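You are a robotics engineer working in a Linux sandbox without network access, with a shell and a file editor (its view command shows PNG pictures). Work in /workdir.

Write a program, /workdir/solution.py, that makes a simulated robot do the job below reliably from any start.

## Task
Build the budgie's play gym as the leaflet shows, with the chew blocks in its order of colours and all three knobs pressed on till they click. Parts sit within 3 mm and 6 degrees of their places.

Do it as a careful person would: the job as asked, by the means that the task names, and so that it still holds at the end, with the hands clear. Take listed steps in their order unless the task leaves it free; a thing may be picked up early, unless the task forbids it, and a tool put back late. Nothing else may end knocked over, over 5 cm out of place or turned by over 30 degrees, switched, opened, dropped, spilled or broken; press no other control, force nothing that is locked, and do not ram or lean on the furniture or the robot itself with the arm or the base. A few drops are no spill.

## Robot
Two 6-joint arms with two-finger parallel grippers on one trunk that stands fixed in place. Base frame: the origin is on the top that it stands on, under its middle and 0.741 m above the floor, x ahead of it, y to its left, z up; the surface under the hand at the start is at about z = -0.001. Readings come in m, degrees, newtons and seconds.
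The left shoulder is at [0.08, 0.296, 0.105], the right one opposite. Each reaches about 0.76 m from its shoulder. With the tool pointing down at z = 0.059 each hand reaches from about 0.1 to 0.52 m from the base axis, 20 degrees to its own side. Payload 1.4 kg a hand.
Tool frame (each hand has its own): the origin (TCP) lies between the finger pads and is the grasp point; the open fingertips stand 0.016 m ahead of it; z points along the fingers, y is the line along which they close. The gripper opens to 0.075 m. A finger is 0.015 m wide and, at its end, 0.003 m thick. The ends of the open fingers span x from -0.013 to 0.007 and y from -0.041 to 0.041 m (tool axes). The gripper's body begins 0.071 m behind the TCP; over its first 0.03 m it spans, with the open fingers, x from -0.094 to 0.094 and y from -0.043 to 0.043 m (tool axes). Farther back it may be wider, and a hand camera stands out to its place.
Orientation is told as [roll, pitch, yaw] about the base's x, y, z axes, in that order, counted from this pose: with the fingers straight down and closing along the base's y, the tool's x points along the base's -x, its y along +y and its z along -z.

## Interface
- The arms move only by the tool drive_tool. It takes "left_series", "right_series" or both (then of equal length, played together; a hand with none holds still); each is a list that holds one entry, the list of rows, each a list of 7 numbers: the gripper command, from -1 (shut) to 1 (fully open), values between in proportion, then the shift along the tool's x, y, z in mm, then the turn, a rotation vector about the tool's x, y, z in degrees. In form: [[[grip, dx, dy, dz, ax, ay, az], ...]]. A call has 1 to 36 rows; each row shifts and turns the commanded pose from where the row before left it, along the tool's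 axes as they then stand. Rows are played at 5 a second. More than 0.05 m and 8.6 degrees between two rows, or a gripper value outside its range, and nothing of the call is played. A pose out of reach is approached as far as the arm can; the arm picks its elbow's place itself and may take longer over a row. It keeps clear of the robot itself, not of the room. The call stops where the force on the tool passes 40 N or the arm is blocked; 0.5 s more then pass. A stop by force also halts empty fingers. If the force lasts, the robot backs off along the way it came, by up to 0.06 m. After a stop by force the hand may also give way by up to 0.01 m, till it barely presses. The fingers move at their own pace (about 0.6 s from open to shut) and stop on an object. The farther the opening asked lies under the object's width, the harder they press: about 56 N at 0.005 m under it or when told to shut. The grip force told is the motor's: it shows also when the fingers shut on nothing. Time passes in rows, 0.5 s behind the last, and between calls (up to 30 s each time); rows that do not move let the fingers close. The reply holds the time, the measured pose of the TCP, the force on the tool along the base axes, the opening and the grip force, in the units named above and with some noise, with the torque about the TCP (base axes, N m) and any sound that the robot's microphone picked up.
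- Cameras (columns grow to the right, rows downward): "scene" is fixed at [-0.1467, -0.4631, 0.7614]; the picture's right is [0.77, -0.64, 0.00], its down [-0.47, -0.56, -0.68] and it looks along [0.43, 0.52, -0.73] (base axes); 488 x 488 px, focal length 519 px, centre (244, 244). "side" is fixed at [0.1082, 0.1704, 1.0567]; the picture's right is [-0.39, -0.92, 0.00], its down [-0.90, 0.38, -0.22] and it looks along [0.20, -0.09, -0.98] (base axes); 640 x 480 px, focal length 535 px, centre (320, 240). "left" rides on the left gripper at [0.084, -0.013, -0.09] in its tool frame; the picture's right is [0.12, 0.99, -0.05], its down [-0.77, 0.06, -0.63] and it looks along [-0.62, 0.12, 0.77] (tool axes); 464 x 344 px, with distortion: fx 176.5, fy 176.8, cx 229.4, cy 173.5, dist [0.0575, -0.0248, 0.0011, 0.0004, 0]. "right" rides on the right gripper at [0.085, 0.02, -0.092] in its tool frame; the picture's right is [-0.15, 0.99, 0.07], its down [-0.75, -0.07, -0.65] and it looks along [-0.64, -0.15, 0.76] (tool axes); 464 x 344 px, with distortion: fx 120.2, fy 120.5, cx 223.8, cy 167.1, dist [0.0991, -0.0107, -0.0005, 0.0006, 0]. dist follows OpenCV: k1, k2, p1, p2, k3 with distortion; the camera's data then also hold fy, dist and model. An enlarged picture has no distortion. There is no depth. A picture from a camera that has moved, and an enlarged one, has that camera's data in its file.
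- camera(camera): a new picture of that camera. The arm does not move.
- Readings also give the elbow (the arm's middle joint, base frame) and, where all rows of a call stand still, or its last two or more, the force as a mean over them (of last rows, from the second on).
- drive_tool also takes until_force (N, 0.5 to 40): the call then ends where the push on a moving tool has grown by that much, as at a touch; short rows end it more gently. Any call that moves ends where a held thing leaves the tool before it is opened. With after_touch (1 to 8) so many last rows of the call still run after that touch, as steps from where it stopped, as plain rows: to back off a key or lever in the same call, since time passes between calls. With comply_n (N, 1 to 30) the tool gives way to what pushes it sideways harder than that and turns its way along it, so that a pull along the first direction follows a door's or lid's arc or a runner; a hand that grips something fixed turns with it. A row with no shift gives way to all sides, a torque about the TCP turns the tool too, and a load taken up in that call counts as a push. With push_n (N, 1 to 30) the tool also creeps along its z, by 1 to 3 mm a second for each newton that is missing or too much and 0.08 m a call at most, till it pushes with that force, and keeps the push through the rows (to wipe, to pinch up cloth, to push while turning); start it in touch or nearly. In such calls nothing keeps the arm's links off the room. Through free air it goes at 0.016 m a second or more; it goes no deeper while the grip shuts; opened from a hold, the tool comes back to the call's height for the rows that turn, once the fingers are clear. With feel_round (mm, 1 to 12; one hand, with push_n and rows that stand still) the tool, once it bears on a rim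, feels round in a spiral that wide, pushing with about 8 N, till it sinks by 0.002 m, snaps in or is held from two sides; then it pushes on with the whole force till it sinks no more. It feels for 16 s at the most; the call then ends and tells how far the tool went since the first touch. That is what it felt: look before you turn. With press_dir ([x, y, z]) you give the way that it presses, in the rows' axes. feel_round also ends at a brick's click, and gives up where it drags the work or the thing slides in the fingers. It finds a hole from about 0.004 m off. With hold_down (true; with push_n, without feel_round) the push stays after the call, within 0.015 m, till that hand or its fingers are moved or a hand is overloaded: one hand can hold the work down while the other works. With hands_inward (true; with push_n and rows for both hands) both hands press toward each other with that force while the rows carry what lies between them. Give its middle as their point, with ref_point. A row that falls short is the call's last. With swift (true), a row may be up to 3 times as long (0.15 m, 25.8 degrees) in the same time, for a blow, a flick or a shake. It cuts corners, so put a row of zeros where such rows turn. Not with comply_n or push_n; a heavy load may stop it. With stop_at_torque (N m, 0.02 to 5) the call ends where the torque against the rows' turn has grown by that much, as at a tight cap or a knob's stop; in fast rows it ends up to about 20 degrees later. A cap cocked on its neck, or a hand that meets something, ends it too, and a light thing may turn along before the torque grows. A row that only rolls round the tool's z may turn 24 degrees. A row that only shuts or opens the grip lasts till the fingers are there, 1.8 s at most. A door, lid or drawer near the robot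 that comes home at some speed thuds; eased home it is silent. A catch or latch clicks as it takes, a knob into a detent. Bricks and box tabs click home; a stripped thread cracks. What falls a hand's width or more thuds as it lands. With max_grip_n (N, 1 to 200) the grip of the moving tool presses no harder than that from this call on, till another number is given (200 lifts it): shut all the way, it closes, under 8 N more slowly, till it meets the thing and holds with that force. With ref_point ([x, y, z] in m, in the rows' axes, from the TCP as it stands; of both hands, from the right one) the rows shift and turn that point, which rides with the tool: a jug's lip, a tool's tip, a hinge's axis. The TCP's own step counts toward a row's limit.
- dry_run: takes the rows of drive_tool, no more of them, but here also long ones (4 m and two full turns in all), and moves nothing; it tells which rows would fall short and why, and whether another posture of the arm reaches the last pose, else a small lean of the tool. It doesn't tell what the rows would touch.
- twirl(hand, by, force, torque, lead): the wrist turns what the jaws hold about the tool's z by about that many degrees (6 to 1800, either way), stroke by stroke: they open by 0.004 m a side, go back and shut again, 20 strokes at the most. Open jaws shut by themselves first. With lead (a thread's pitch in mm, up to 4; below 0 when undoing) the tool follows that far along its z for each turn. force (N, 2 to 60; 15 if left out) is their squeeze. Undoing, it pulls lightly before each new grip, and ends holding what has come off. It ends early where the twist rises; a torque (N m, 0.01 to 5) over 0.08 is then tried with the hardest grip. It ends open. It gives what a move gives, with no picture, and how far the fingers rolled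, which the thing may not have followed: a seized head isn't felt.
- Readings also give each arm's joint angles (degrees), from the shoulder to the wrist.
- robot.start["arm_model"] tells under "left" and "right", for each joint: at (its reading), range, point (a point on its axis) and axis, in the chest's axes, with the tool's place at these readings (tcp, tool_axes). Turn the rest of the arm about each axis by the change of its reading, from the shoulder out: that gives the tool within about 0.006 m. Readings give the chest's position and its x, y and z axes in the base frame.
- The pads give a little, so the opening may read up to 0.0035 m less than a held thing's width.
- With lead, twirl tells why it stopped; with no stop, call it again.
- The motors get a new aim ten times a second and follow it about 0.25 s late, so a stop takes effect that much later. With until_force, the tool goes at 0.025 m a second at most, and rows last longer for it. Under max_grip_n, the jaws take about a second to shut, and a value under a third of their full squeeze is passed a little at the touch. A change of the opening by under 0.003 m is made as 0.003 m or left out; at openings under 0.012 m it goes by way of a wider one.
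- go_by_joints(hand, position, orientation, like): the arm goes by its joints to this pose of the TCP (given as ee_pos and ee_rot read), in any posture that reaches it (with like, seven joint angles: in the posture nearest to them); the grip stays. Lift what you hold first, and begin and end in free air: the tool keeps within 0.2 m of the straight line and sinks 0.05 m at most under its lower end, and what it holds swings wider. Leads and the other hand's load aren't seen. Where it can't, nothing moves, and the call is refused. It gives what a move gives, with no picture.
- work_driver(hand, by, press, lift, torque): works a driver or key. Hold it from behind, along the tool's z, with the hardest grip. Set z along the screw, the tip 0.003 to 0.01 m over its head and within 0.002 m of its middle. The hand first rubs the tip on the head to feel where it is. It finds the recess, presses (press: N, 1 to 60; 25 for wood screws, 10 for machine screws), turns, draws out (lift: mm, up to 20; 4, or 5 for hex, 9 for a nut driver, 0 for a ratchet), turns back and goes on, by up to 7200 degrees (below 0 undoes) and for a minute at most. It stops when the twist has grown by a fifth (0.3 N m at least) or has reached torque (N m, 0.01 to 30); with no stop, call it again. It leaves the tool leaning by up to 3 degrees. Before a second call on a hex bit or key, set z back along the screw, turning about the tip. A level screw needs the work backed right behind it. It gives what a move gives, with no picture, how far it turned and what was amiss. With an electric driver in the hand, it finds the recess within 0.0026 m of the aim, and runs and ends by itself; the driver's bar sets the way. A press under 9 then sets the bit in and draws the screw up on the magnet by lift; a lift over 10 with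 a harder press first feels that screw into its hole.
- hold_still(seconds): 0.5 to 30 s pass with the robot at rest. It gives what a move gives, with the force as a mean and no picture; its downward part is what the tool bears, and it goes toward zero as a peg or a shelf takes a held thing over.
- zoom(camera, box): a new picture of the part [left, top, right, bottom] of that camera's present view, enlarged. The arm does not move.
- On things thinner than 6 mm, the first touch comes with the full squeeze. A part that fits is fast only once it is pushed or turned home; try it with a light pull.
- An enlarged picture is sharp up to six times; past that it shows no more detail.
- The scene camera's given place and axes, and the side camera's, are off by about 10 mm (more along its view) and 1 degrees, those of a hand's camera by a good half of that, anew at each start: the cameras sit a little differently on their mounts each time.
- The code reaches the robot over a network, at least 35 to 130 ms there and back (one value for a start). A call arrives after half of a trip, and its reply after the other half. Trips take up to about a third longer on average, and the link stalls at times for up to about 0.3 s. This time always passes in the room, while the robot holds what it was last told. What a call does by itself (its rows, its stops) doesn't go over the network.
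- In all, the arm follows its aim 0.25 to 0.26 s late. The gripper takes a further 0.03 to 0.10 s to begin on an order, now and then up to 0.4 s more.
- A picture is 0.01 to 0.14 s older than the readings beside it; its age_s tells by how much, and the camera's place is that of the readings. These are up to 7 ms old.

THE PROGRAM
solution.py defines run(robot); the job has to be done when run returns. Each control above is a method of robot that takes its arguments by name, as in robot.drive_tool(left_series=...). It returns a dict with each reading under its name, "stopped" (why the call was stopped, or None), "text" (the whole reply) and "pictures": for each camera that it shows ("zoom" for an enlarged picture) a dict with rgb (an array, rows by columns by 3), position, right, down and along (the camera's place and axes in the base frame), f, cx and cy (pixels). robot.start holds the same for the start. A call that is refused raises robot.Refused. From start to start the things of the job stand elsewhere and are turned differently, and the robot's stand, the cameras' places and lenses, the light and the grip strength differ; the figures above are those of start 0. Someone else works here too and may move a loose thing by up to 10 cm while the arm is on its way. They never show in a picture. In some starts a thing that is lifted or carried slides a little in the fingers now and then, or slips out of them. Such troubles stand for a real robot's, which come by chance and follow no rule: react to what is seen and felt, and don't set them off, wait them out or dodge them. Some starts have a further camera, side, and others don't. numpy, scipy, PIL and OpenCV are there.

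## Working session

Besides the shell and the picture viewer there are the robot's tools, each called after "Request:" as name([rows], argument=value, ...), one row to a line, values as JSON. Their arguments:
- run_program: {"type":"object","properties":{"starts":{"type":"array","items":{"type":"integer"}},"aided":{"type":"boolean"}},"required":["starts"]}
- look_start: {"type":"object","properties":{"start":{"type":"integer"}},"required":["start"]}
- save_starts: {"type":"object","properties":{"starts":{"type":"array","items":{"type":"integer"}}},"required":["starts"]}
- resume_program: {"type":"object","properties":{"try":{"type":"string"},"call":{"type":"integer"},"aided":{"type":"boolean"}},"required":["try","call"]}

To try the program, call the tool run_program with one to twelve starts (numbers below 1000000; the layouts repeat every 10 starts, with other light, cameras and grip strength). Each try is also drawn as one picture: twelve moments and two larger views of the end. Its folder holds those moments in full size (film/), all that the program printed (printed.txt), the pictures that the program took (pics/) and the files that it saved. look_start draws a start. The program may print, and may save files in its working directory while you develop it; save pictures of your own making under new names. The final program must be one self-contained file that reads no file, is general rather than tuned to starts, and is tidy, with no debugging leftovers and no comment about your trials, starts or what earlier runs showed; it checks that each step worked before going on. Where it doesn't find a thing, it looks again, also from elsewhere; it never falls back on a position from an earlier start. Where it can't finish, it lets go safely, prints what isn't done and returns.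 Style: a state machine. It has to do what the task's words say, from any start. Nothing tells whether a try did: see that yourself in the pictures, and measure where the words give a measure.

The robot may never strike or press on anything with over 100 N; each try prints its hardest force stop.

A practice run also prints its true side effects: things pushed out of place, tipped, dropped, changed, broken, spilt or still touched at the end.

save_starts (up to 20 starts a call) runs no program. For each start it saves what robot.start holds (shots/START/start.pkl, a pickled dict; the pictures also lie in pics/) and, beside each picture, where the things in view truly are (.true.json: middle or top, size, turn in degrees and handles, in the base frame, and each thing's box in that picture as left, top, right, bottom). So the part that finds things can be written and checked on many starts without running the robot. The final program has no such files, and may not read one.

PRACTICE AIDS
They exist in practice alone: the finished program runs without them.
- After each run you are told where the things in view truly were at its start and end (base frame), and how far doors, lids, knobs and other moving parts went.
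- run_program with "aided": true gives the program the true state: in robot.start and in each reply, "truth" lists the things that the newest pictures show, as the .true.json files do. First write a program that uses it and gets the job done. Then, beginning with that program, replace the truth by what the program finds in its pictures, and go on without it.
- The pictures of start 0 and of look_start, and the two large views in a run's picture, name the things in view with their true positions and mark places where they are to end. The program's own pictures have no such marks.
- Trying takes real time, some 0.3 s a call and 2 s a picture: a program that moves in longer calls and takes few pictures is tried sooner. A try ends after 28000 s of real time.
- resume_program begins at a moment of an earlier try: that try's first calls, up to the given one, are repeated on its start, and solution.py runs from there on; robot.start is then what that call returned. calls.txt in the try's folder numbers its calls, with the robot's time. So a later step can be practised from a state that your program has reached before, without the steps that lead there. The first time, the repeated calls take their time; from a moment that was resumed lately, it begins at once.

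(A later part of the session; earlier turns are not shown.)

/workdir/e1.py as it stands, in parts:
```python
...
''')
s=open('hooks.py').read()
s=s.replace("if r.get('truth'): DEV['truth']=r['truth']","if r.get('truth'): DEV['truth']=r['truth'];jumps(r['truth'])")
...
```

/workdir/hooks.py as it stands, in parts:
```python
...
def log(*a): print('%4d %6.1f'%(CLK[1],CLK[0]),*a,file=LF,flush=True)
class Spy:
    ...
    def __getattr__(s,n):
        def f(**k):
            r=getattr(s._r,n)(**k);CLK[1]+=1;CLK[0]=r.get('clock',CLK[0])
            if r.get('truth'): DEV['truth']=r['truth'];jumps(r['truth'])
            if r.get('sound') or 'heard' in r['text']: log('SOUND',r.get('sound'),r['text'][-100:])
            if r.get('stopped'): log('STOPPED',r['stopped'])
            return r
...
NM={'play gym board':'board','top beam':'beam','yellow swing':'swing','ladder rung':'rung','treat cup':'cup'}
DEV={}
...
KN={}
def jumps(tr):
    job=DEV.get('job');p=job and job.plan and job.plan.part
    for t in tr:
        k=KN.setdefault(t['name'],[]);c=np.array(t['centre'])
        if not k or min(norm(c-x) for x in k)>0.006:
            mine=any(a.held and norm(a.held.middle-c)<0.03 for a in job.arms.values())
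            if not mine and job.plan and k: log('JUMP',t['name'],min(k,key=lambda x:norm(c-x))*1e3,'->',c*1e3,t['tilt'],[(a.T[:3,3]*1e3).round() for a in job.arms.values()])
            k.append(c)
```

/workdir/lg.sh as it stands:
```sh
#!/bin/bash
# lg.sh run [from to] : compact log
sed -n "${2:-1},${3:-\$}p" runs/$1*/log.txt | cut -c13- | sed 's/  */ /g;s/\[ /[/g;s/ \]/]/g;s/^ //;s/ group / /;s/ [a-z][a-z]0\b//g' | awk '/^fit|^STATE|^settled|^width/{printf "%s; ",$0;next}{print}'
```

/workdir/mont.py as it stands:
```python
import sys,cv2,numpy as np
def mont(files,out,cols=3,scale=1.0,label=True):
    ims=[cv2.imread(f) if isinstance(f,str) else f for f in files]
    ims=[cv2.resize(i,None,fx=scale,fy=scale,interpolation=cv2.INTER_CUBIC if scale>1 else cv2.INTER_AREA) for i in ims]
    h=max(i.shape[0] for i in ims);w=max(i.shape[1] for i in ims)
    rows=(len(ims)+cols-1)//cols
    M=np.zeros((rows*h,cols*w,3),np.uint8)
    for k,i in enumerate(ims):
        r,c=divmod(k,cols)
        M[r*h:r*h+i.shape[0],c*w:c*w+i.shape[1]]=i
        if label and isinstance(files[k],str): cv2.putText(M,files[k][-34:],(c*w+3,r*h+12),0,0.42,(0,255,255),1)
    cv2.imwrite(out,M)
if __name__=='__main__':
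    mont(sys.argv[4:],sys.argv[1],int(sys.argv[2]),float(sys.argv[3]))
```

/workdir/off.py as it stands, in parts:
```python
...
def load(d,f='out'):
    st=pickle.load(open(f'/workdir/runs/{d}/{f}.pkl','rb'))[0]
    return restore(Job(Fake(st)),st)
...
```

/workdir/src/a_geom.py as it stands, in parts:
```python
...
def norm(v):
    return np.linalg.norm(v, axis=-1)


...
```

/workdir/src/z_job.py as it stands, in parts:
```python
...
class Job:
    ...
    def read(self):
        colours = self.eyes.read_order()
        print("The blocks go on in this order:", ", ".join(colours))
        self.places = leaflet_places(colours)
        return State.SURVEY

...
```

Request:
run_program(starts=[140,141,142,143,144,145,146,147,148,149], aided=true)

```text
start 140: the program ran to its end; ended at 1232 s after 991 calls; force stops 0; side effects: none; picture: runs/025_start140/film.png
truly, at the start (base frame, m): play gym board middle [0.304, 0.16, 0.015], turned -174.0 degrees; swing post middle [0.485, 0.461, 0.103], turned -79.0 degrees; swing post middle [0.47, 0.34, 0.103], turned 99.0 degrees; top beam middle [0.214, 0.35, 0.006], turned 170.0 degrees; yellow swing middle [0.394, -0.272, 0.009], turned -78.0 degrees; ladder side middle [0.422, 0.407, 0.054], turned 83.0 degrees; ladder side middle [0.371, 0.413, 0.054], turned 83.0 degrees; ladder rung middle [0.162, 0.004, 0.006], turned -96.0 degrees; ladder rung middle [0.256, -0.044, 0.006], turned -99.0 degrees; ladder rung middle [0.204, -0.138, 0.006], turned -90.0 degrees; chew post middle [0.477, 0.4, 0.065], turned -113.0 degrees; orange chew block middle [0.447, -0.07, 0.009], turned -83.0 degrees; blue chew block middle [0.345, -0.116, 0.009], turned -23.0 degrees; green chew block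 middle [0.183, -0.315, 0.009], turned 71.0 degrees; pink chew block middle [0.502, -0.142, 0.009], turned -118.0 degrees; treat cup middle [0.398, -0.167, 0.017], turned -155.0 degrees
truly, at the end (base frame, m): play gym board middle [0.304, 0.16, 0.015], turned -174.0 degrees; swing post middle [0.485, 0.461, 0.103], turned -79.0 degrees; swing post middle [0.47, 0.34, 0.103], turned 99.0 degrees; top beam middle [0.214, 0.35, 0.006], turned 170.0 degrees; yellow swing middle [0.394, -0.272, 0.009], turned -78.0 degrees; ladder side middle [0.352, 0.231, 0.061], turned -174.0 degrees; ladder side middle [0.359, 0.17, 0.061], turned -174.0 degrees; ladder rung middle [0.319, 0.196, 0.097], turned -174.0 degrees; ladder rung middle [0.392, 0.204, 0.048], turned -173.0 degrees; ladder rung middle [0.355, 0.2, 0.072], turned -173.0 degrees; chew post middle [0.476, 0.051, 0.014], turned -14.0 degrees; orange chew block middle [0.48, 0.066, 0.015], turned -114.0 degrees; blue chew block middle [0.475, 0.048, 0.015], turned 58.0 degrees; green chew block middle [0.47, 0.03, 0.015], turned -14.0 degrees; pink chew block middle [0.466, 0.012, 0.015], turned 166.0 degrees; treat cup middle [0.206, 0.193, 0.035], turned -103.0 degrees
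The blocks go on in this order: orange, blue, green, pink
PICK: the rung is not where it was
FIT: the board is not where it was
SET_DOWN: the purple knob is not where it was
SURVEY: no chew post is to be found
SURVEY: no chew post is to be found
SURVEY: no chew post is to be found
SURVEY: no chew post is to be found
SURVEY: no chew post is to be found
SURVEY: no chew post is to be found
SURVEY: no chew post is to be found
Not done: chew post, block, block, block, block, purple knob, swing post, swing post, beam, red knob, red knob, swing

start 141: the program ran to its end; ended at 780 s after 693 calls; force stops 0; side effects: gym bead is still touched; picture: runs/025_start141/film.png
truly, at the start (base frame, m): play gym board middle [0.39, -0.235, 0.013], turned -69.0 degrees; swing post middle [0.438, 0.143, 0.095], turned 66.0 degrees; swing post middle [0.468, 0.034, 0.095], turned -122.0 degrees; top beam middle [0.144, -0.107, 0.004], turned -23.0 degrees; yellow swing middle [0.548, -0.481, 0.008], turned -52.0 degrees; ladder side middle [0.403, 0.075, 0.05], turned 105.0 degrees; ladder side middle [0.358, 0.062, 0.05], turned 105.0 degrees; ladder rung middle [0.252, -0.38, 0.005], turned -85.0 degrees; ladder rung middle [0.341, -0.453, 0.005], turned -58.0 degrees; ladder rung middle [0.414, -0.547, 0.005], turned -37.0 degrees; chew post middle [0.453, 0.088, 0.059], turned 86.0 degrees; orange chew block middle [0.546, -0.305, 0.007], turned -128.0 degrees; blue chew block middle [0.208, -0.582, 0.007], turned -78.0 degrees; green chew block middle [0.535, -0.372, 0.007], turned -72.0 degrees; pink chew block middle [0.189, -0.334, 0.007], turned 160.0 degrees; treat cup middle [0.406, -0.709, 0.015], turned -165.0 degrees
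truly, at the end (base frame, m): play gym board middle [0.39, -0.235, 0.013], turned -69.0 degrees; swing post middle [0.438, 0.143, 0.095], turned 66.0 degrees; swing post middle [0.468, 0.034, 0.095], turned -122.0 degrees; top beam middle [0.142, -0.109, 0.004], turned -24.0 degrees; yellow swing middle [0.548, -0.481, 0.008], turned -52.0 degrees; ladder side middle [0.315, -0.209, 0.055], turned -69.0 degrees; ladder side middle [0.368, -0.189, 0.055], turned -69.0 degrees; ladder rung middle [0.329, -0.168, 0.043], turned -69.0 degrees; ladder rung middle [0.341, -0.2, 0.066], turned -69.0 degrees; ladder rung middle [0.353, -0.231, 0.088], turned -68.0 degrees; chew post middle [0.208, -0.012, 0.023], turned 164.0 degrees; orange chew block middle [0.204, -0.025, 0.02], turned -107.0 degrees; blue chew block middle [0.209, -0.01, 0.023], turned 144.0 degrees; green chew block middle [0.215, 0.006, 0.027], turned -11.0 degrees; pink chew block middle [0.22, 0.022, 0.03], turned -34.0 degrees; treat cup middle [0.384, -0.33, 0.032], turned -130.0 degrees
The blocks go on in this order: orange, blue, green, pink
FIT: the board is not where it was
SET_DOWN: the purple knob is not seen in the fingers
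SET_DOWN: the purple knob is not seen in the fingers
SET_DOWN: the purple knob is not seen in the fingers
SET_DOWN: the purple knob is not seen in the fingers
SET_DOWN: the purple knob is not seen in the fingers
SET_DOWN: the purple knob is not seen in the fingers
SET_DOWN: the purple knob is not seen in the fingers
SET_DOWN: the purple knob is not seen in the fingers
Not done: chew post, block, block, block, block, purple knob, swing post, swing post, beam, red knob, red knob, swing

start 142: the program ran to its end; ended at 907 s after 666 calls; force stops 0; side effects: gym blue is still touched; picture: runs/025_start142/film.png
truly, at the start (base frame, m): play gym board middle [0.247, 0.053, 0.013], turned -121.0 degrees; swing post middle [0.487, 0.243, 0.096], turned 108.0 degrees; swing post middle [0.501, 0.298, 0.096], turned 71.0 degrees; top beam middle [0.236, 0.301, 0.005], turned 133.0 degrees; yellow swing middle [0.403, -0.354, 0.008], turned -99.0 degrees; ladder side middle [0.451, 0.311, 0.05], turned 76.0 degrees; ladder side middle [0.405, 0.323, 0.05], turned 76.0 degrees; ladder rung middle [0.188, -0.157, 0.006], turned -80.0 degrees; ladder rung middle [0.304, -0.188, 0.006], turned -97.0 degrees; ladder rung middle [0.251, -0.254, 0.006], turned -78.0 degrees; chew post middle [0.516, 0.353, 0.06], turned 151.0 degrees; blue chew block middle [0.447, -0.146, 0.008], turned -107.0 degrees; orange chew block middle [0.43, -0.061, 0.008], turned 71.0 degrees; green chew block middle [0.346, -0.106, 0.008], turned 110.0 degrees; pink chew block middle [0.05, -0.109, 0.008], turned -100.0 degrees; treat cup middle [0.318, -0.311, 0.015], turned -110.0 degrees
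truly, at the end (base frame, m): play gym board middle [0.257, 0.068, 0.013], turned -120.0 degrees; swing post middle [0.487, 0.243, 0.096], turned 108.0 degrees; swing post middle [0.501, 0.298, 0.096], turned 71.0 degrees; top beam middle [0.236, 0.301, 0.005], turned 133.0 degrees; yellow swing middle [0.403, -0.354, 0.008], turned -99.0 degrees; ladder side middle [0.229, 0.142, 0.056], turned -120.0 degrees; ladder side middle [0.279, 0.115, 0.056], turned -119.0 degrees; ladder rung middle [0.271, 0.158, 0.044], turned -119.0 degrees; ladder rung middle [0.255, 0.128, 0.067], turned -119.0 degrees; ladder rung middle [0.237, 0.099, 0.089], turned -119.0 degrees; chew post middle [0.247, -0.036, 0.064], turned 103.0 degrees; blue chew block middle [0.245, -0.035, 0.146], turned -119.0 degrees; orange chew block middle [0.43, -0.061, 0.008], turned 71.0 degrees; green chew block middle [0.346, -0.106, 0.008], turned 110.0 degrees; pink chew block middle [0.05, -0.109, 0.008], turned -100.0 degrees; treat cup middle [0.178, 0.012, 0.032], turned -31.0 degrees
READ: the leaflet's order of colours could not be read
READ: the leaflet's order of colours could not be read
READ: the leaflet's order of colours could not be read
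READ: the leaflet's order of colours could not be read
The blocks go on in this order: blue, orange, green, pink
FIT: the board is not where it was
FIT: the board is not where it was
FIT: the board is not where it was
FIT: the board is not where it was
FIT: the board is not where it was
FIT: the board is not where it was
FIT: the board is not where it was
FIT: the board is not where it was
FIT: the board is not where it was
Not done: block, block, block, block, purple knob, swing post, swing post, beam, red knob, red knob, swing

start 143: the program ran to its end; ended at 530 s after 355 calls; force stops 0; side effects: gym spike is still touched; picture: runs/025_start143/film.png
truly, at the start (base frame, m): play gym board middle [0.349, 0.093, 0.007], turned -106.0 degrees; swing post middle [0.55, 0.273, 0.099], turned -58.0 degrees; swing post middle [0.567, 0.334, 0.099], turned 131.0 degrees; top beam middle [0.329, 0.441, -0.003], turned 154.0 degrees; yellow swing middle [0.379, -0.319, 0.001], turned -123.0 degrees; ladder side middle [0.511, 0.35, 0.048], turned 75.0 degrees; ladder side middle [0.46, 0.364, 0.048], turned 75.0 degrees; ladder rung middle [0.161, 0.037, -0.002], turned -90.0 degrees; ladder rung middle [0.293, -0.122, -0.002], turned -106.0 degrees; ladder rung middle [0.287, -0.186, -0.002], turned -93.0 degrees; chew post middle [0.584, 0.396, 0.059], turned 7.0 degrees; blue chew block middle [0.181, 0.112, 0.0], turned 104.0 degrees; orange chew block middle [0.24, -0.318, 0.0], turned 58.0 degrees; green chew block middle [0.299, -0.253, 0.0], turned -96.0 degrees; pink chew block middle [0.49, 0.062, 0.0], turned -105.0 degrees; treat cup middle [0.514, 0.152, 0.009], turned 24.0 degrees
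truly, at the end (base frame, m): play gym board middle [0.349, 0.093, 0.007], turned -106.0 degrees; swing post middle [0.551, 0.273, 0.099], turned -58.0 degrees; swing post middle [0.567, 0.334, 0.099], turned 131.0 degrees; top beam middle [0.329, 0.441, -0.003], turned 154.0 degrees; yellow swing middle [0.379, -0.319, 0.001], turned -123.0 degrees; ladder side middle [0.3, 0.168, 0.054], turned -106.0 degrees; ladder side middle [0.363, 0.15, 0.055], turned -106.0 degrees; ladder rung middle [0.324, 0.122, 0.092], turned 74.0 degrees; ladder rung middle [0.341, 0.195, 0.041], turned -106.0 degrees; ladder rung middle [0.332, 0.158, 0.067], turned -106.0 degrees; chew post middle [0.521, 0.38, 0.28], turned 7.0 degrees; blue chew block middle [0.181, 0.112, 0.0], turned 104.0 degrees; orange chew block middle [0.24, -0.318, 0.0], turned 58.0 degrees; green chew block middle [0.299, -0.253, 0.0], turned -96.0 degrees; pink chew block middle [0.49, 0.062, 0.0], turned -105.0 degrees; treat cup middle [0.514, 0.152, 0.009], turned 24.0 degrees
The blocks go on in this order: blue, orange, green, pink
FIT: there is no clear way for the arm
SET_DOWN: there is no room to lay down the chew post
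SET_DOWN: there is no room to lay down the chew post
SET_DOWN: there is no room to lay down the chew post
SET_DOWN: there is no room to lay down the chew post
SET_DOWN: there is no room to lay down the chew post
SET_DOWN: there is no room to lay down the chew post
SET_DOWN: there is no room to lay down the chew post
SET_DOWN: there is no room to lay down the chew post
Not done: chew post, cup, block, block, block, block, purple knob, swing post, swing post, beam, red knob, red knob, swing

start 144: the program ran to its end; ended at 1141 s after 1013 calls; force stops 0; side effects: none; picture: runs/025_start144/film.png
truly, at the start (base frame, m): play gym board middle [0.36, 0.182, 0.009], turned -116.0 degrees; swing post middle [0.59, 0.502, 0.096], turned 13.0 degrees; swing post middle [0.564, 0.448, 0.096], turned 25.0 degrees; top beam middle [0.519, 0.202, 0.0], turned 85.0 degrees; yellow swing middle [0.359, -0.195, 0.003], turned -76.0 degrees; ladder side middle [0.514, 0.472, 0.048], turned 64.0 degrees; ladder side middle [0.469, 0.493, 0.048], turned 64.0 degrees; ladder rung middle [0.282, -0.005, 0.0], turned -97.0 degrees; ladder rung middle [0.256, -0.042, 0.0], turned -117.0 degrees; ladder rung middle [0.24, -0.089, 0.0], turned -95.0 degrees; chew post middle [0.538, 0.394, 0.058], turned 115.0 degrees; blue chew block middle [0.443, -0.081, 0.003], turned -137.0 degrees; orange chew block middle [0.345, -0.081, 0.003], turned 157.0 degrees; green chew block middle [0.464, 0.083, 0.003], turned 153.0 degrees; pink chew block middle [0.501, -0.151, 0.003], turned 70.0 degrees; treat cup middle [0.134, 0.158, 0.011], turned -12.0 degrees
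truly, at the end (base frame, m): play gym board middle [0.36, 0.182, 0.009], turned -116.0 degrees; swing post middle [0.591, 0.502, 0.096], turned 13.0 degrees; swing post middle [0.565, 0.447, 0.096], turned 25.0 degrees; top beam middle [0.519, 0.202, 0.0], turned 85.0 degrees; yellow swing middle [0.359, -0.195, 0.003], turned -76.0 degrees; ladder side middle [0.326, 0.259, 0.054], turned -116.0 degrees; ladder side middle [0.38, 0.233, 0.054], turned -116.0 degrees; ladder rung middle [0.369, 0.278, 0.041], turned -116.0 degrees; ladder rung middle [0.337, 0.214, 0.089], turned -116.0 degrees; ladder rung middle [0.353, 0.246, 0.065], turned -116.0 degrees; chew post middle [0.249, 0.005, 0.008], turned 49.0 degrees; blue chew block middle [0.24, 0.012, 0.009], turned -133.0 degrees; orange chew block middle [0.254, 0.0, 0.009], turned -133.0 degrees; green chew block middle [0.268, -0.012, 0.009], turned -133.0 degrees; pink chew block middle [0.282, -0.024, 0.009], turned -43.0 degrees; treat cup middle [0.281, 0.117, 0.029], turned -36.0 degrees
The blocks go on in this order: blue, orange, green, pink
FIT: the board is not where it was
SET_DOWN: the purple knob is not seen in the fingers
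SURVEY: no chew post is to be found
SURVEY: no chew post is to be found
SURVEY: no chew post is to be found
SURVEY: no chew post is to be found
CHOOSE: the chew post is not where it was
SURVEY: no chew post is to be found
CHOOSE: the chew post is not where it was
Not done: chew post, block, block, block, block, purple knob, swing post, swing post, beam, red knob, red knob, swing

start 145: the program ran to its end; ended at 315 s after 207 calls; force stops 0; side effects: the hand isn't clear of gym post1; picture: runs/025_start145/film.png
truly, at the start (base frame, m): play gym board middle [0.224, 0.109, 0.004], turned 168.0 degrees; swing post middle [0.544, 0.472, 0.087], turned -89.0 degrees; swing post middle [0.531, 0.36, 0.087], turned -73.0 degrees; top beam middle [0.23, 0.423, -0.004], turned 159.0 degrees; yellow swing middle [0.441, -0.232, 0.0], turned -97.0 degrees; ladder side middle [0.486, 0.422, 0.041], turned 83.0 degrees; ladder side middle [0.439, 0.427, 0.041], turned 83.0 degrees; ladder rung middle [0.268, -0.032, -0.003], turned -110.0 degrees; ladder rung middle [0.216, -0.082, -0.003], turned -81.0 degrees; ladder rung middle [0.209, -0.188, -0.003], turned -124.0 degrees; chew post middle [0.538, 0.416, 0.051], turned -11.0 degrees; orange chew block middle [0.562, -0.127, -0.001], turned -85.0 degrees; blue chew block middle [0.309, -0.155, -0.001], turned -163.0 degrees; green chew block middle [0.384, -0.139, -0.001], turned 82.0 degrees; pink chew block middle [0.49, -0.114, -0.001], turned 156.0 degrees; treat cup middle [0.121, -0.044, 0.006], turned -56.0 degrees
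truly, at the end (base frame, m): play gym board middle [0.224, 0.109, 0.004], turned 168.0 degrees; swing post middle [0.544, 0.472, 0.087], turned -89.0 degrees; swing post middle [0.54, 0.355, 0.087], turned -73.0 degrees; top beam middle [0.23, 0.423, -0.004], turned 159.0 degrees; yellow swing middle [0.441, -0.232, 0.0], turned -97.0 degrees; ladder side middle [0.486, 0.422, 0.041], turned 83.0 degrees; ladder side middle [0.276, 0.102, 0.047], turned 168.0 degrees; ladder rung middle [0.268, -0.032, -0.003], turned -110.0 degrees; ladder rung middle [0.216, -0.082, -0.003], turned -81.0 degrees; ladder rung middle [0.209, -0.188, -0.003], turned -124.0 degrees; chew post middle [0.538, 0.416, 0.051], turned -11.0 degrees; orange chew block middle [0.562, -0.127, -0.001], turned -85.0 degrees; blue chew block middle [0.309, -0.155, -0.001], turned -163.0 degrees; green chew block middle [0.384, -0.139, -0.001], turned 82.0 degrees; pink chew block middle [0.49, -0.114, -0.001], turned 156.0 degrees; treat cup middle [0.121, -0.044, 0.006], turned -56.0 degrees
The blocks go on in this order: orange, blue, green, pink
PICK: the rack is not where it was
RECOVER: a pose was out of reach
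RECOVER: a pose was out of reach
RECOVER: a pose was out of reach
RECOVER: a pose was out of reach
RECOVER: a pose was out of reach
RECOVER: a pose was out of reach
RECOVER: a pose was out of reach
RECOVER: a pose was out of reach
Not done: ladder side, rung, rung, rung, chew post, cup, block, block, block, block, purple knob, swing post, swing post, beam, red knob, red knob, swing

start 146: the program ran to its end; ended at 848 s after 509 calls; force stops 0; side effects: none; picture: runs/025_start146/film.png
truly, at the start (base frame, m): play gym board middle [0.334, -0.186, 0.009], turned -96.0 degrees; swing post middle [0.447, 0.118, 0.099], turned 134.0 degrees; swing post middle [0.435, -0.005, 0.099], turned -57.0 degrees; top beam middle [0.1, -0.066, 0.0], turned 111.0 degrees; yellow swing middle [0.462, -0.593, 0.004], turned -132.0 degrees; ladder side middle [0.385, 0.062, 0.049], turned 84.0 degrees; ladder side middle [0.334, 0.067, 0.049], turned 84.0 degrees; ladder rung middle [0.257, -0.405, 0.001], turned -88.0 degrees; ladder rung middle [0.34, -0.456, 0.001], turned -84.0 degrees; ladder rung middle [0.355, -0.489, 0.001], turned -77.0 degrees; chew post middle [0.441, 0.057, 0.06], turned 123.0 degrees; orange chew block middle [0.647, -0.497, 0.003], turned -158.0 degrees; blue chew block middle [0.463, -0.139, 0.003], turned 100.0 degrees; green chew block middle [0.182, -0.217, 0.003], turned 171.0 degrees; pink chew block middle [0.434, -0.428, 0.003], turned -130.0 degrees; treat cup middle [0.246, -0.522, 0.011], turned 18.0 degrees
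truly, at the end (base frame, m): play gym board middle [0.334, -0.186, 0.009], turned -96.0 degrees; swing post middle [0.447, 0.118, 0.099], turned 134.0 degrees; swing post middle [0.435, -0.005, 0.099], turned -57.0 degrees; top beam middle [0.1, -0.066, 0.0], turned 111.0 degrees; yellow swing middle [0.462, -0.593, 0.004], turned -132.0 degrees; ladder side middle [0.385, 0.062, 0.049], turned 84.0 degrees; ladder side middle [0.273, 0.195, 0.037], turned -167.0 degrees; ladder rung middle [0.257, -0.405, 0.001], turned -88.0 degrees; ladder rung middle [0.34, -0.456, 0.001], turned -84.0 degrees; ladder rung middle [0.355, -0.489, 0.001], turned -77.0 degrees; chew post middle [0.441, 0.057, 0.06], turned 123.0 degrees; orange chew block middle [0.647, -0.497, 0.003], turned -158.0 degrees; blue chew block middle [0.463, -0.139, 0.003], turned 100.0 degrees; green chew block middle [0.182, -0.217, 0.003], turned 171.0 degrees; pink chew block middle [0.434, -0.428, 0.003], turned -130.0 degrees; treat cup middle [0.246, -0.522, 0.011], turned 18.0 degrees
The blocks go on in this order: orange, blue, green, pink
PICK: the ladder side is not where it was
PICK: the ladder side is not where it was
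PICK: the ladder side is not where it was
PICK: the ladder side is not where it was
PICK: the ladder side is not where it was
PICK: the ladder side is not where it was
PICK: the ladder side is not where it was
PICK: the ladder side is not where it was
PICK: the ladder side is not where it was
Not done: ladder side, ladder side, rung, rung, rung, chew post, cup, block, block, block, block, purple knob, swing post, swing post, beam, red knob, red knob, swing

start 147: the program ran to its end; ended at 569 s after 530 calls; force stops 0; side effects: none; picture: runs/025_start147/film.png
truly, at the start (base frame, m): play gym board middle [0.344, 0.089, 0.013], turned -103.0 degrees; swing post middle [0.519, 0.313, 0.099], turned -146.0 degrees; swing post middle [0.493, 0.259, 0.099], turned 130.0 degrees; top beam middle [0.203, 0.303, 0.004], turned -84.0 degrees; yellow swing middle [0.388, -0.318, 0.008], turned -64.0 degrees; ladder side middle [0.47, 0.337, 0.052], turned 64.0 degrees; ladder side middle [0.426, 0.359, 0.052], turned 64.0 degrees; ladder rung middle [0.309, -0.102, 0.005], turned -126.0 degrees; ladder rung middle [0.25, -0.14, 0.005], turned -92.0 degrees; ladder rung middle [0.264, -0.192, 0.005], turned -99.0 degrees; chew post middle [0.545, 0.367, 0.062], turned 59.0 degrees; orange chew block middle [0.395, -0.175, 0.007], turned -122.0 degrees; blue chew block middle [0.023, -0.086, 0.007], turned 116.0 degrees; green chew block middle [0.25, -0.244, 0.007], turned 44.0 degrees; pink chew block middle [0.166, 0.01, 0.007], turned 124.0 degrees; treat cup middle [0.146, -0.148, 0.015], turned 8.0 degrees
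truly, at the end (base frame, m): play gym board middle [0.344, 0.089, 0.013], turned -103.0 degrees; swing post middle [0.52, 0.313, 0.099], turned -146.0 degrees; swing post middle [0.493, 0.26, 0.099], turned 130.0 degrees; top beam middle [0.203, 0.303, 0.004], turned -84.0 degrees; yellow swing middle [0.388, -0.318, 0.008], turned -64.0 degrees; ladder side middle [0.295, 0.157, 0.058], turned -103.0 degrees; ladder side middle [0.352, 0.143, 0.058], turned -103.0 degrees; ladder rung middle [0.331, 0.184, 0.045], turned -103.0 degrees; ladder rung middle [0.323, 0.15, 0.069], turned -103.0 degrees; ladder rung middle [0.315, 0.115, 0.093], turned -103.0 degrees; chew post middle [0.366, -0.017, 0.066], turned 40.0 degrees; orange chew block middle [0.367, -0.017, 0.051], turned -103.0 degrees; blue chew block middle [0.023, -0.086, 0.007], turned 116.0 degrees; green chew block middle [0.25, -0.244, 0.007], turned 44.0 degrees; pink chew block middle [0.166, 0.01, 0.007], turned 124.0 degrees; treat cup middle [0.283, 0.01, 0.033], turned 44.0 degrees
The blocks go on in this order: orange, blue, green, pink
PICK: the block is not where it was
CHOOSE: the block is not where it was
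CHOOSE: the block is not where it was
CHOOSE: the block is not where it was
CHOOSE: the block is not where it was
CHOOSE: the block is not where it was
CHOOSE: the block is not where it was
CHOOSE: the block is not where it was
CHOOSE: the block is not where it was
CHOOSE: the block is not where it was
Not done: block, block, block, purple knob, swing post, swing post, beam, red knob, red knob, swing

start 148: the program ran to its end; ended at 1331 s after 1090 calls; force stops 0; side effects: none; picture: runs/025_start148/film.png
truly, at the start (base frame, m): play gym board middle [0.376, 0.131, 0.014], turned -109.0 degrees; swing post middle [0.477, 0.358, 0.098], turned -45.0 degrees; swing post middle [0.453, 0.305, 0.098], turned 82.0 degrees; top beam middle [0.202, 0.283, 0.005], turned -129.0 degrees; yellow swing middle [0.43, -0.293, 0.009], turned -119.0 degrees; ladder side middle [0.429, 0.38, 0.052], turned 65.0 degrees; ladder side middle [0.385, 0.4, 0.052], turned 65.0 degrees; ladder rung middle [0.21, -0.039, 0.006], turned -87.0 degrees; ladder rung middle [0.302, -0.099, 0.006], turned -99.0 degrees; ladder rung middle [0.201, -0.177, 0.006], turned -124.0 degrees; chew post middle [0.502, 0.411, 0.062], turned -128.0 degrees; orange chew block middle [0.544, -0.131, 0.008], turned 16.0 degrees; blue chew block middle [0.189, 0.178, 0.008], turned 110.0 degrees; green chew block middle [0.295, -0.202, 0.008], turned -179.0 degrees; pink chew block middle [0.303, -0.3, 0.008], turned -96.0 degrees; treat cup middle [0.091, 0.045, 0.016], turned 130.0 degrees
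truly, at the end (base frame, m): play gym board middle [0.376, 0.131, 0.014], turned -109.0 degrees; swing post middle [0.478, 0.358, 0.098], turned -45.0 degrees; swing post middle [0.453, 0.305, 0.098], turned 82.0 degrees; top beam middle [0.202, 0.283, 0.005], turned -129.0 degrees; yellow swing middle [0.43, -0.293, 0.009], turned -119.0 degrees; ladder side middle [0.334, 0.201, 0.058], turned -109.0 degrees; ladder side middle [0.39, 0.182, 0.058], turned -109.0 degrees; ladder rung middle [0.351, 0.158, 0.092], turned -109.0 degrees; ladder rung middle [0.372, 0.225, 0.045], turned -109.0 degrees; ladder rung middle [0.361, 0.192, 0.069], turned -110.0 degrees; chew post middle [0.376, 0.237, 0.063], turned -65.0 degrees; orange chew block middle [0.391, 0.238, 0.06], turned -99.0 degrees; blue chew block middle [0.373, 0.237, 0.063], turned -108.0 degrees; green chew block middle [0.356, 0.236, 0.067], turned 22.0 degrees; pink chew block middle [0.339, 0.235, 0.07], turned 94.0 degrees; treat cup middle [0.307, 0.06, 0.033], turned -48.0 degrees
The blocks go on in this order: orange, blue, green, pink
FIT: the board is not where it was
SET_DOWN: the purple knob is not where it was
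SURVEY: no chew post is to be found
SURVEY: no chew post is to be found
SURVEY: no chew post is to be found
SURVEY: no chew post is to be found
SURVEY: no chew post is to be found
SURVEY: no chew post is to be found
SURVEY: no chew post is to be found
Not done: chew post, block, block, block, block, purple knob, swing post, swing post, beam, red knob, red knob, swing

start 149: the program ran to its end; ended at 463 s after 280 calls; force stops 0; side effects: none; picture: runs/025_start149/film.png
truly, at the start (base frame, m): play gym board middle [0.247, -0.117, 0.01], turned -173.0 degrees; swing post middle [0.432, 0.19, 0.098], turned -8.0 degrees; swing post middle [0.462, 0.071, 0.098], turned 52.0 degrees; top beam middle [0.129, 0.114, 0.0], turned 179.0 degrees; yellow swing middle [0.464, -0.497, 0.004], turned -130.0 degrees; ladder side middle [0.392, 0.117, 0.049], turned 104.0 degrees; ladder side middle [0.343, 0.104, 0.049], turned 104.0 degrees; ladder rung middle [0.289, -0.27, 0.001], turned -91.0 degrees; ladder rung middle [0.307, -0.375, 0.001], turned -106.0 degrees; ladder rung middle [0.371, -0.437, 0.001], turned -90.0 degrees; chew post middle [0.447, 0.13, 0.06], turned -175.0 degrees; blue chew block middle [0.262, -0.47, 0.004], turned 86.0 degrees; orange chew block middle [0.242, -0.388, 0.004], turned 135.0 degrees; green chew block middle [0.154, -0.582, 0.004], turned 88.0 degrees; pink chew block middle [0.394, -0.605, 0.004], turned -110.0 degrees; treat cup middle [0.139, -0.453, 0.012], turned -79.0 degrees
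truly, at the end (base frame, m): play gym board middle [0.247, -0.117, 0.01], turned -173.0 degrees; swing post middle [0.432, 0.19, 0.098], turned -8.0 degrees; swing post middle [0.462, 0.071, 0.098], turned 52.0 degrees; top beam middle [0.129, 0.114, 0.0], turned 179.0 degrees; yellow swing middle [0.464, -0.497, 0.004], turned -130.0 degrees; ladder side middle [0.392, 0.117, 0.049], turned 104.0 degrees; ladder side middle [0.343, 0.104, 0.049], turned 104.0 degrees; ladder rung middle [0.289, -0.27, 0.001], turned -91.0 degrees; ladder rung middle [0.307, -0.375, 0.001], turned -106.0 degrees; ladder rung middle [0.371, -0.437, 0.001], turned -90.0 degrees; chew post middle [0.447, 0.13, 0.06], turned -175.0 degrees; blue chew block middle [0.262, -0.47, 0.004], turned 86.0 degrees; orange chew block middle [0.242, -0.388, 0.004], turned 135.0 degrees; green chew block middle [0.154, -0.582, 0.004], turned 88.0 degrees; pink chew block middle [0.394, -0.605, 0.004], turned -110.0 degrees; treat cup middle [0.139, -0.453, 0.012], turned -79.0 degrees
READ: the leaflet's order of colours could not be read
READ: the leaflet's order of colours could not be read
READ: the leaflet's order of colours could not be read
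READ: the leaflet's order of colours could not be read
READ: the leaflet's order of colours could not be read
READ: the leaflet's order of colours could not be read
READ: the leaflet's order of colours could not be read
READ: the leaflet's order of colours could not be read
READ: the leaflet's order of colours could not be read
Not done: anything
```

```bash
cd /workdir; cat > seg.sh <<'EOF'
#!/bin/bash
# seg.sh run_start pattern before after [nth]
n=$(grep -n "$2" runs/$1/log.txt | sed -n "${5:-1}p" | cut -d: -f1); a=$((n-$3)); [ $a -lt 1 ] && a=1; ./lg.sh $1 $a $((n+$4))
EOF
chmod +x seg.sh; ./seg.sh 025_start140 "pushed 4 " 5 16;  ./seg.sh 025_start144 "pushed 4 " 4 11; grep -c JUMP runs/025*/log.txt | cut -d/ -f2,3 | tr '\n' ' '
```

```text
seen [-0.28 0.48 15.31 -0.72 -0.51 0.05] 
miss 0.08
entered [-0.38 -0.28 -7.61 1.73 1.37 -0.29]
fit 214 bo92 si67 si71 ru66 ru90 ru81 bl77 bl85 bl89 bl89 cu95 kn93; seen [-0.74 0.69 3.2 1.39 1.2 -0.36] 
pushed 4 [0.41 1.43 3.33 1.48 1.23 -0.19] [-0.1, 0.3, 1.1] 
pushed 8 [-0.19 1.9 2.29 1.76 1.2 -0.33] [-0.6, 0.2, 4.5] 
pushed 12 [-0.52 2.29 1.61 2.06 1.31 -0.39] [-0.8, 0.5, 7.7] 
SOUND None -0.0001, 0.1051]
[[1.0, 0.0, 0.0001], [0.0, 1.0, 0.0], [-0.0001, 0.0, 1.0]]

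pushed 16 [0.63 2.11 0.53 2.12 1.23 -0.26] [2.5, -2.0, 13.7] 
pushed 20 [0.75 2.56 0.31 2.26 1.21 -0.33] [1.6, -2.5, 17.5] 
pushed 24 [0.31 3.08 -1.1 2.64 1.38 -0.39] [0.9, -2.2, 20.5] 
pushed 28 [-0.07 4.35 -4.03 3.33 1.8 -0.25] [0.7, -0.5, 22.1] 
pushed 32 [0.8 4.11 -4.35 3.23 1.61 -0.22] [2.5, -1.8, 26.1] 
pushed 36 [1.64 4.13 -4.53 3.29 1.53 -0.19] [0.9, -1.6, 27.8] 
fit 215 bo91 si73 si72 ru66 ru91 ru82 bl76 bl89 bl88 bl87 cu94 kn92; seen [-0.5 0.93 1.42 0.9 0.81 -0.36] 
JUMP orange chew block [207. 104. 54.] -> [208. 102. 65.] 2 [array([215., 100., 141.]), array([217., -390., 300.])]
JUMP blue chew block [210. 103. 74.] -> [209. 101. 83.] 2 [array([215., 100., 141.]), array([217., -390., 300.])]
fit 216 bo93 si68 si74 ru68 ru86 ru80 bl60 bl24 bl71 bl59 po4 cu97 kn92; entered [2.06 0.68 -1.21 0.32 0.14 0.24]
rocked [-0.71 -2.36 -8.04 1.13 1.4 0.24]
fit 215 bo93 si81 ru42 bl85 bl68 bl79 bl67 kn90; seen [-0.03 -0.53 2.87 0.92 1.25 -0.01] 
pushed 4 [-0.53 -0.19 1.59 0.98 1.49 -0.11] [-0.7, 0.5, 1.0] 
pushed 8 [-2.03 0.17 0.31 1.11 1.76 -0.17] [0.2, -0.3, 6.2] 
pushed 12 [-3.16 2.2 -1.44 1.43 2.27 -0.03] [0.7, -1.2, 10.3] 
SOUND None 0, 0.0002, 0.105]
[[1.0, 0.0, 0.0002], [0.0, 1.0, 0.0], [-0.0002, 0.0, 1.0]]

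pushed 16 [-4.4 3.36 -3.39 1.81 2.6 0.04] [-1.2, 1.8, 12.0] 
pushed 20 [-5.26 3.2 -4.68 1.88 2.8 -0.03] [1.5, -0.7, 15.5] 
pushed 24 [-6.47 4.38 -10.39 2.45 3.62 0.02] [0.2, -2.2, 18.0] 
pushed 28 [-7.81 3.43 -11.29 2.53 3.81 -0.14] [0.0, 0.8, 20.0] 
pushed 32 [-8.1 4.45 -12.16 2.59 4.02 -0.1] [-0.9, -0.7, 24.1] 
pushed 36 [-8.87 4.48 -12.85 2.66 4.22 -0.16] [1.2, -1.8, 30.4] 
025_start140/log.txt:31 025_start141/log.txt:90 025_start142/log.txt:20 025_start143/log.txt:15 025_start144/log.txt:40 025_start145/log.txt:3 025_start146/log.txt:2 025_start147/log.txt:11 025_start148/log.txt:33 025_start149/log.txt:0 
```

```bash
cd /workdir && python3 - <<'EOF'
s=open('hooks.py').read()
s=s.replace("if r.get('sound') or 'heard' in r['text']: log('SOUND',r.get('sound'),r['text'][-100:])","if 'heard' in r['text']: log('SOUND',[l for l in r['text'].split('\\n') if 'heard' in l],{k:v for k,v in r.items() if not k.startswith(('left','right','chest','text','pict','truth','clock','stopped'))})")
open('hooks.py','w').write(s)
EOF
grep -B1 "PLACE purple" runs/025*/log.txt | grep STATE | cut -c10-; for n in 140 143 145 146 147; do echo == $n; grep -h "JUMP\|SETBACK\|PLACE\|SOUND" runs/025_start$n/log.txt | sed 's/array//g;s/  */ /g' | cut -c1-150 | awk '/SETBACK/{n++} n<2' | grep -v "^ *[0-9]* [0-9.]* PLACE" | tail -5; done
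```

```text
start140/log.txt- 559  682.1 STATE CHOOSE ck559
start141/log.txt- 557  598.3 STATE CHOOSE ck557
start144/log.txt- 591  644.1 STATE CHOOSE ck591
start148/log.txt- 569  696.0 STATE CHOOSE ck569
== 140
 514 635.7 JUMP green chew block [209. 103. 133.] -> [208. 103. 91.] 1 [([213., 107., 142.]), ([ 216., -389., 307.])]
 534 664.6 JUMP pink chew block [ 502. -142. 36.] -> [208. 104. 156.] 1 [([216., 389., 301.]), ([ 500., -152., 48.])]
 595 723.8 SOUND None -0.0001, 0.1051]
 605 734.5 JUMP orange chew block [207. 104. 54.] -> [208. 102. 65.] 2 [([215., 100., 141.]), ([ 217., -390., 300.])]
 605 734.5 JUMP blue chew block [210. 103. 74.] -> [209. 101. 83.] 2 [([215., 100., 141.]), ([ 217., -390., 300.])]
== 143
 284 425.0 JUMP ladder rung [161. 37. -2.] -> [160. 40. 26.] 90 [([215., 390., 302.]), ([154., 35., 10.])]
 286 437.7 JUMP ladder rung [331. 159. 99.] -> [317. 125. 119.] 88 [([215., 390., 302.]), ([153., 36., 38.])]
 329 483.3 JUMP chew post [584. 396. 59.] -> [584. 396. 84.] 1 [([580., 381., 66.]), ([ 214., -389., 301.])]
 330 483.3 SETBACK there is no clear way for the arm
 332 496.4 JUMP chew post [584. 396. 84.] -> [584. 396. 112.] 0 [([579., 382., 92.]), ([ 214., -389., 301.])]
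== 145
 157 262.9 JUMP ladder side [439. 427. 41.] -> [439. 426. 70.] 0 [([458., 445., 73.]), ([ 216., -389., 301.])]
 159 269.7 JUMP ladder side [439. 426. 70.] -> [278. 102. 80.] 1 [([458., 445., 102.]), ([ 216., -389., 301.])]
 183 289.4 SETBACK the rack is not where it was
== 146
 177 285.4 JUMP ladder side [332. 68. 76.] -> [271. 195. 66.] 0 [([331., 91., 109.]), ([ 215., -392., 310.])]
 179 287.6 JUMP ladder side [271. 195. 66.] -> [273. 195. 37.] 0 [([237., 181., 98.]), ([ 215., -392., 310.])]
 186 301.7 SETBACK the ladder side is not where it was
== 147
 461 508.0 JUMP orange chew block [ 395. -175. 7.] -> [ 338. -185. 7.] 0 [([214., 391., 303.]), ([ 215., -390., 299.])]
 462 508.0 JUMP orange chew block [ 338. -185. 7.] -> [ 326. -187. 7.] 0 [([214., 391., 303.]), ([ 370., -203., 58.])]
 462 508.0 SETBACK the block is not where it was
 475 528.4 JUMP orange chew block [ 319. -187. 35.] -> [369. -18. 152.] 0 [([214., 390., 303.]), ([ 306., -191., 49.])]
 487 536.0 JUMP orange chew block [367. -17. 123.] -> [367. -17. 51.] 1 [([214., 390., 303.]), ([357., -22., 136.])]
```

```bash
cd /workdir && python3 - <<'EOF'
s=open('hooks.py').read()
i=s.index('KN={}')
s=s[:i]+'''KN={}
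def jumps(tr):
    job=DEV.get('job')
    if not job or not job.plan: return
    for t in tr:
        c=np.array(t['centre'])
        same=[p for p in job.world.things if NM.get(t['name'],t['name'])==p.name or t['name']=='%s chew %s'%(p.colour,p.name)]
        if not same or any(a.held in same for a in job.arms.values()): continue
        d=min([norm(p.middle-c) for p in same if p.T is not None]+[1])
        k=KN.setdefault(t['name'],[])
        if d>0.014 and min([norm(c-x) for x in k]+[1])>0.01:
            log('MOVED',t['name'],c*1e3,t['tilt'],'by %.0f'%(d*1e3));k.append(c)
'''
open('hooks.py','w').write(s)
EOF
grep -h " READ \[" runs/025_start149/log.txt | head -4;  grep -h " READ \[" runs/025_start142/log.txt | head -3; n=$(grep -m1 " READ \[" runs/025_start149/log.txt | awk '{print $1}'); m=$(grep -m1 " READ \[" runs/025_start142/log.txt | awk '{print $1}'); grep -h leaflet runs/025_start14[29]/log.txt | grep fit; ls runs/025_start149/pics | grep png | sed -n 1,3p; python3 - <<EOF
from mont import mont
import glob
f=lambda s,n: glob.glob('runs/025_start%d/pics/%03d_*.png'%(s,n))
import re
def lf(s): return ['runs/025_start%d/fits/%04d_0.jpg'%(s,int(re.findall(r'fit (\d+) take_in_leaflet',open('runs/025_start%d/log.txt'%s).read())[-1]))]
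mont(lf(149)+f(149,$n-2)+f(149,$n)+lf(142)+f(142,$m-2)+f(142,$m),'v/a.png',3,0.8,False)
EOF
```

```text
  88  175.9 READ [0.39 0.47] [0.11 0.15] [0.58 0.58]
  92  182.6 READ [0.37 0.5 ] [0.11 0.15] [1.18 1.18]
  96  189.1 READ [0.21 0.48] [0.11 0.15] [1.77 1.77]
 100  194.8 READ [0.21 0.48] [0.11 0.15] [2.35 2.35]
  88  174.2 READ [0.1  0.13] [0.11 0.11] [0.23 0.24]
  92  180.4 READ [0.13 0.13] [0.11 0.11] [0.46 0.48]
  96  188.7 READ [0.1  0.14] [0.11 0.11] [0.69 0.72]
  56   97.4   fit 26 take_in_leaflet le66
  56  100.1   fit 23 take_in_leaflet le72
000_left.png
000_right.png
000_scene.png
```

View /workdir/v/a.png

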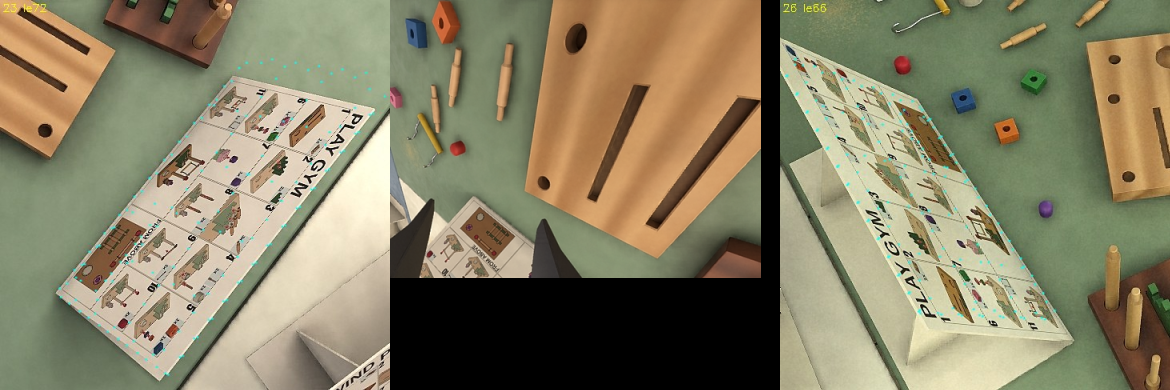

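```bash
cd /workdir && ls runs/025_start149/pics | grep png | sed -n '5,7p;50,52p'; cat > pc.py <<'EOF'
import sys,glob
from mont import mont
def picof(run,call):
    z=[int(l.split()[0]) for l in open(f'runs/{run}/calls.txt') if l.split()[-1]=='zoom']
    f=sorted(glob.glob(f'runs/{run}/pics/*zoom*.png'),key=lambda p:int(p.split('/')[-1].split('_')[0]))
    k=z.index(call)-(len(z)-len(f)) if len(f)<=len(z) and False else z.index(call)
    return f[k]
if __name__=='__main__':
    mont([picof(*(lambda r,c:(r,int(c)))(*a.split(':'))) for a in sys.argv[3:]],'v/a.png',int(sys.argv[1]),float(sys.argv[2]),False)
EOF
ls runs/025_start149/pics | grep -c png; grep -c zoom runs/025_start149/calls.txt; ./lg.sh 025_start149 1 45; python3 -c "
import pickle,glob
for n in range(140,149):
    f=sorted(glob.glob('runs/025_start%d/ck*.pkl'%n))[0];st=pickle.load(open(f,'rb'))[0];print(n,round(st['scale'],3),{k:len(v) for k,v in st['sightings'].items()},[round(s[3],3) for s in st['sightings']['left']][-1],st['things'][2][2][:3,3].round(3),round(st['known']['board'][2]-.003,3))"
```

```text
006_zoom.png
008_zoom.png
010_zoom.png
115_zoom.png
118_zoom.png
120_zoom.png
136
132
STATE WAKE ; fit 1 calibrate_mount gr93 gr91 gr92 gr94 gr89 gr94; fit 2 calibrate_mount gr95 gr76 gr75 gr79 gr92 gr76; STATE CALIBRATE ; fit 3 identify ma94; fit 4 identify ma94; fit 5 sight_board bo96; fit 6 sight_board bo95; fit 7 sight_board bo95; fit 8 sight_board bo95; fit 9 sight_board bo95; fit 10 sight_board bo96; fit 11 sight_board bo94; fit 12 sight_board bo93; fit 13 sight_board bo94; fit 14 sight_board bo93; fit 15 sight_board bo90; fit 16 sight_board bo93; fit 17 sight_board bo95; fit 18 sight_board bo95; fit 19 identify ma93; fit 20 identify ma82; fit 21 identify ma82; fit 22 identify; fit 23 take_in_leaflet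 le72; fit 24 sight_board bo93; fit 25 sight_board bo93; fit 26 sight_board bo95; fit 27 sight_board bo95; fit 28 sight_board bo93; fit 29 sight_board bo94; fit 30 sight_board bo96; fit 31 sight_board bo94; fit 32 sight_board bo94; fit 33 sight_board bo94; fit 34 sight_board bo93; fit 35 sight_board bo95; fit 36 sight_board bo89; fit 37 sight_board bo94; STATE READ ; READ [0.39 0.47] [0.11 0.15] [0.58 0.58]
READ [0.37 0.5] [0.11 0.15] [1.18 1.18]
READ [0.21 0.48] [0.11 0.15] [1.77 1.77]
READ [0.21 0.48] [0.11 0.15] [2.35 2.35]
READ [0.45 0.52] [0.11 0.15] [2.98 2.98]
140 1.019 {'scene': 4, 'left': 12, 'right': 12} 1.022 [0.526 0.125 0.007] -0.0
141 0.941 {'scene': 4, 'left': 12, 'right': 12, 'side': 2} 0.938 [ 0.581 -0.18   0.002] -0.0
142 0.945 {'scene': 4, 'left': 12, 'right': 12} 0.946 [0.526 0.011 0.006] 0.001
143 1.057 {'left': 11, 'right': 12} 1.059 [ 0.519 -0.013 -0.005] -0.01
144 1.0 {'scene': 4, 'side': 4, 'left': 12, 'right': 12} 1.001 [ 0.569  0.176 -0.019] -0.005
145 0.948 {'left': 11, 'right': 12} 0.948 [ 0.562  0.111 -0.003] -0.008
146 1.028 {'scene': 4, 'left': 12, 'right': 12} 1.029 [ 0.531 -0.206 -0.007] -0.005
147 0.99 {'scene': 4, 'side': 4, 'left': 12, 'right': 12} 0.989 [0.528 0.039 0.004] -0.0
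148 0.972 {'left': 12, 'right': 12} 0.971 [0.553 0.116 0.002] -0.001
```

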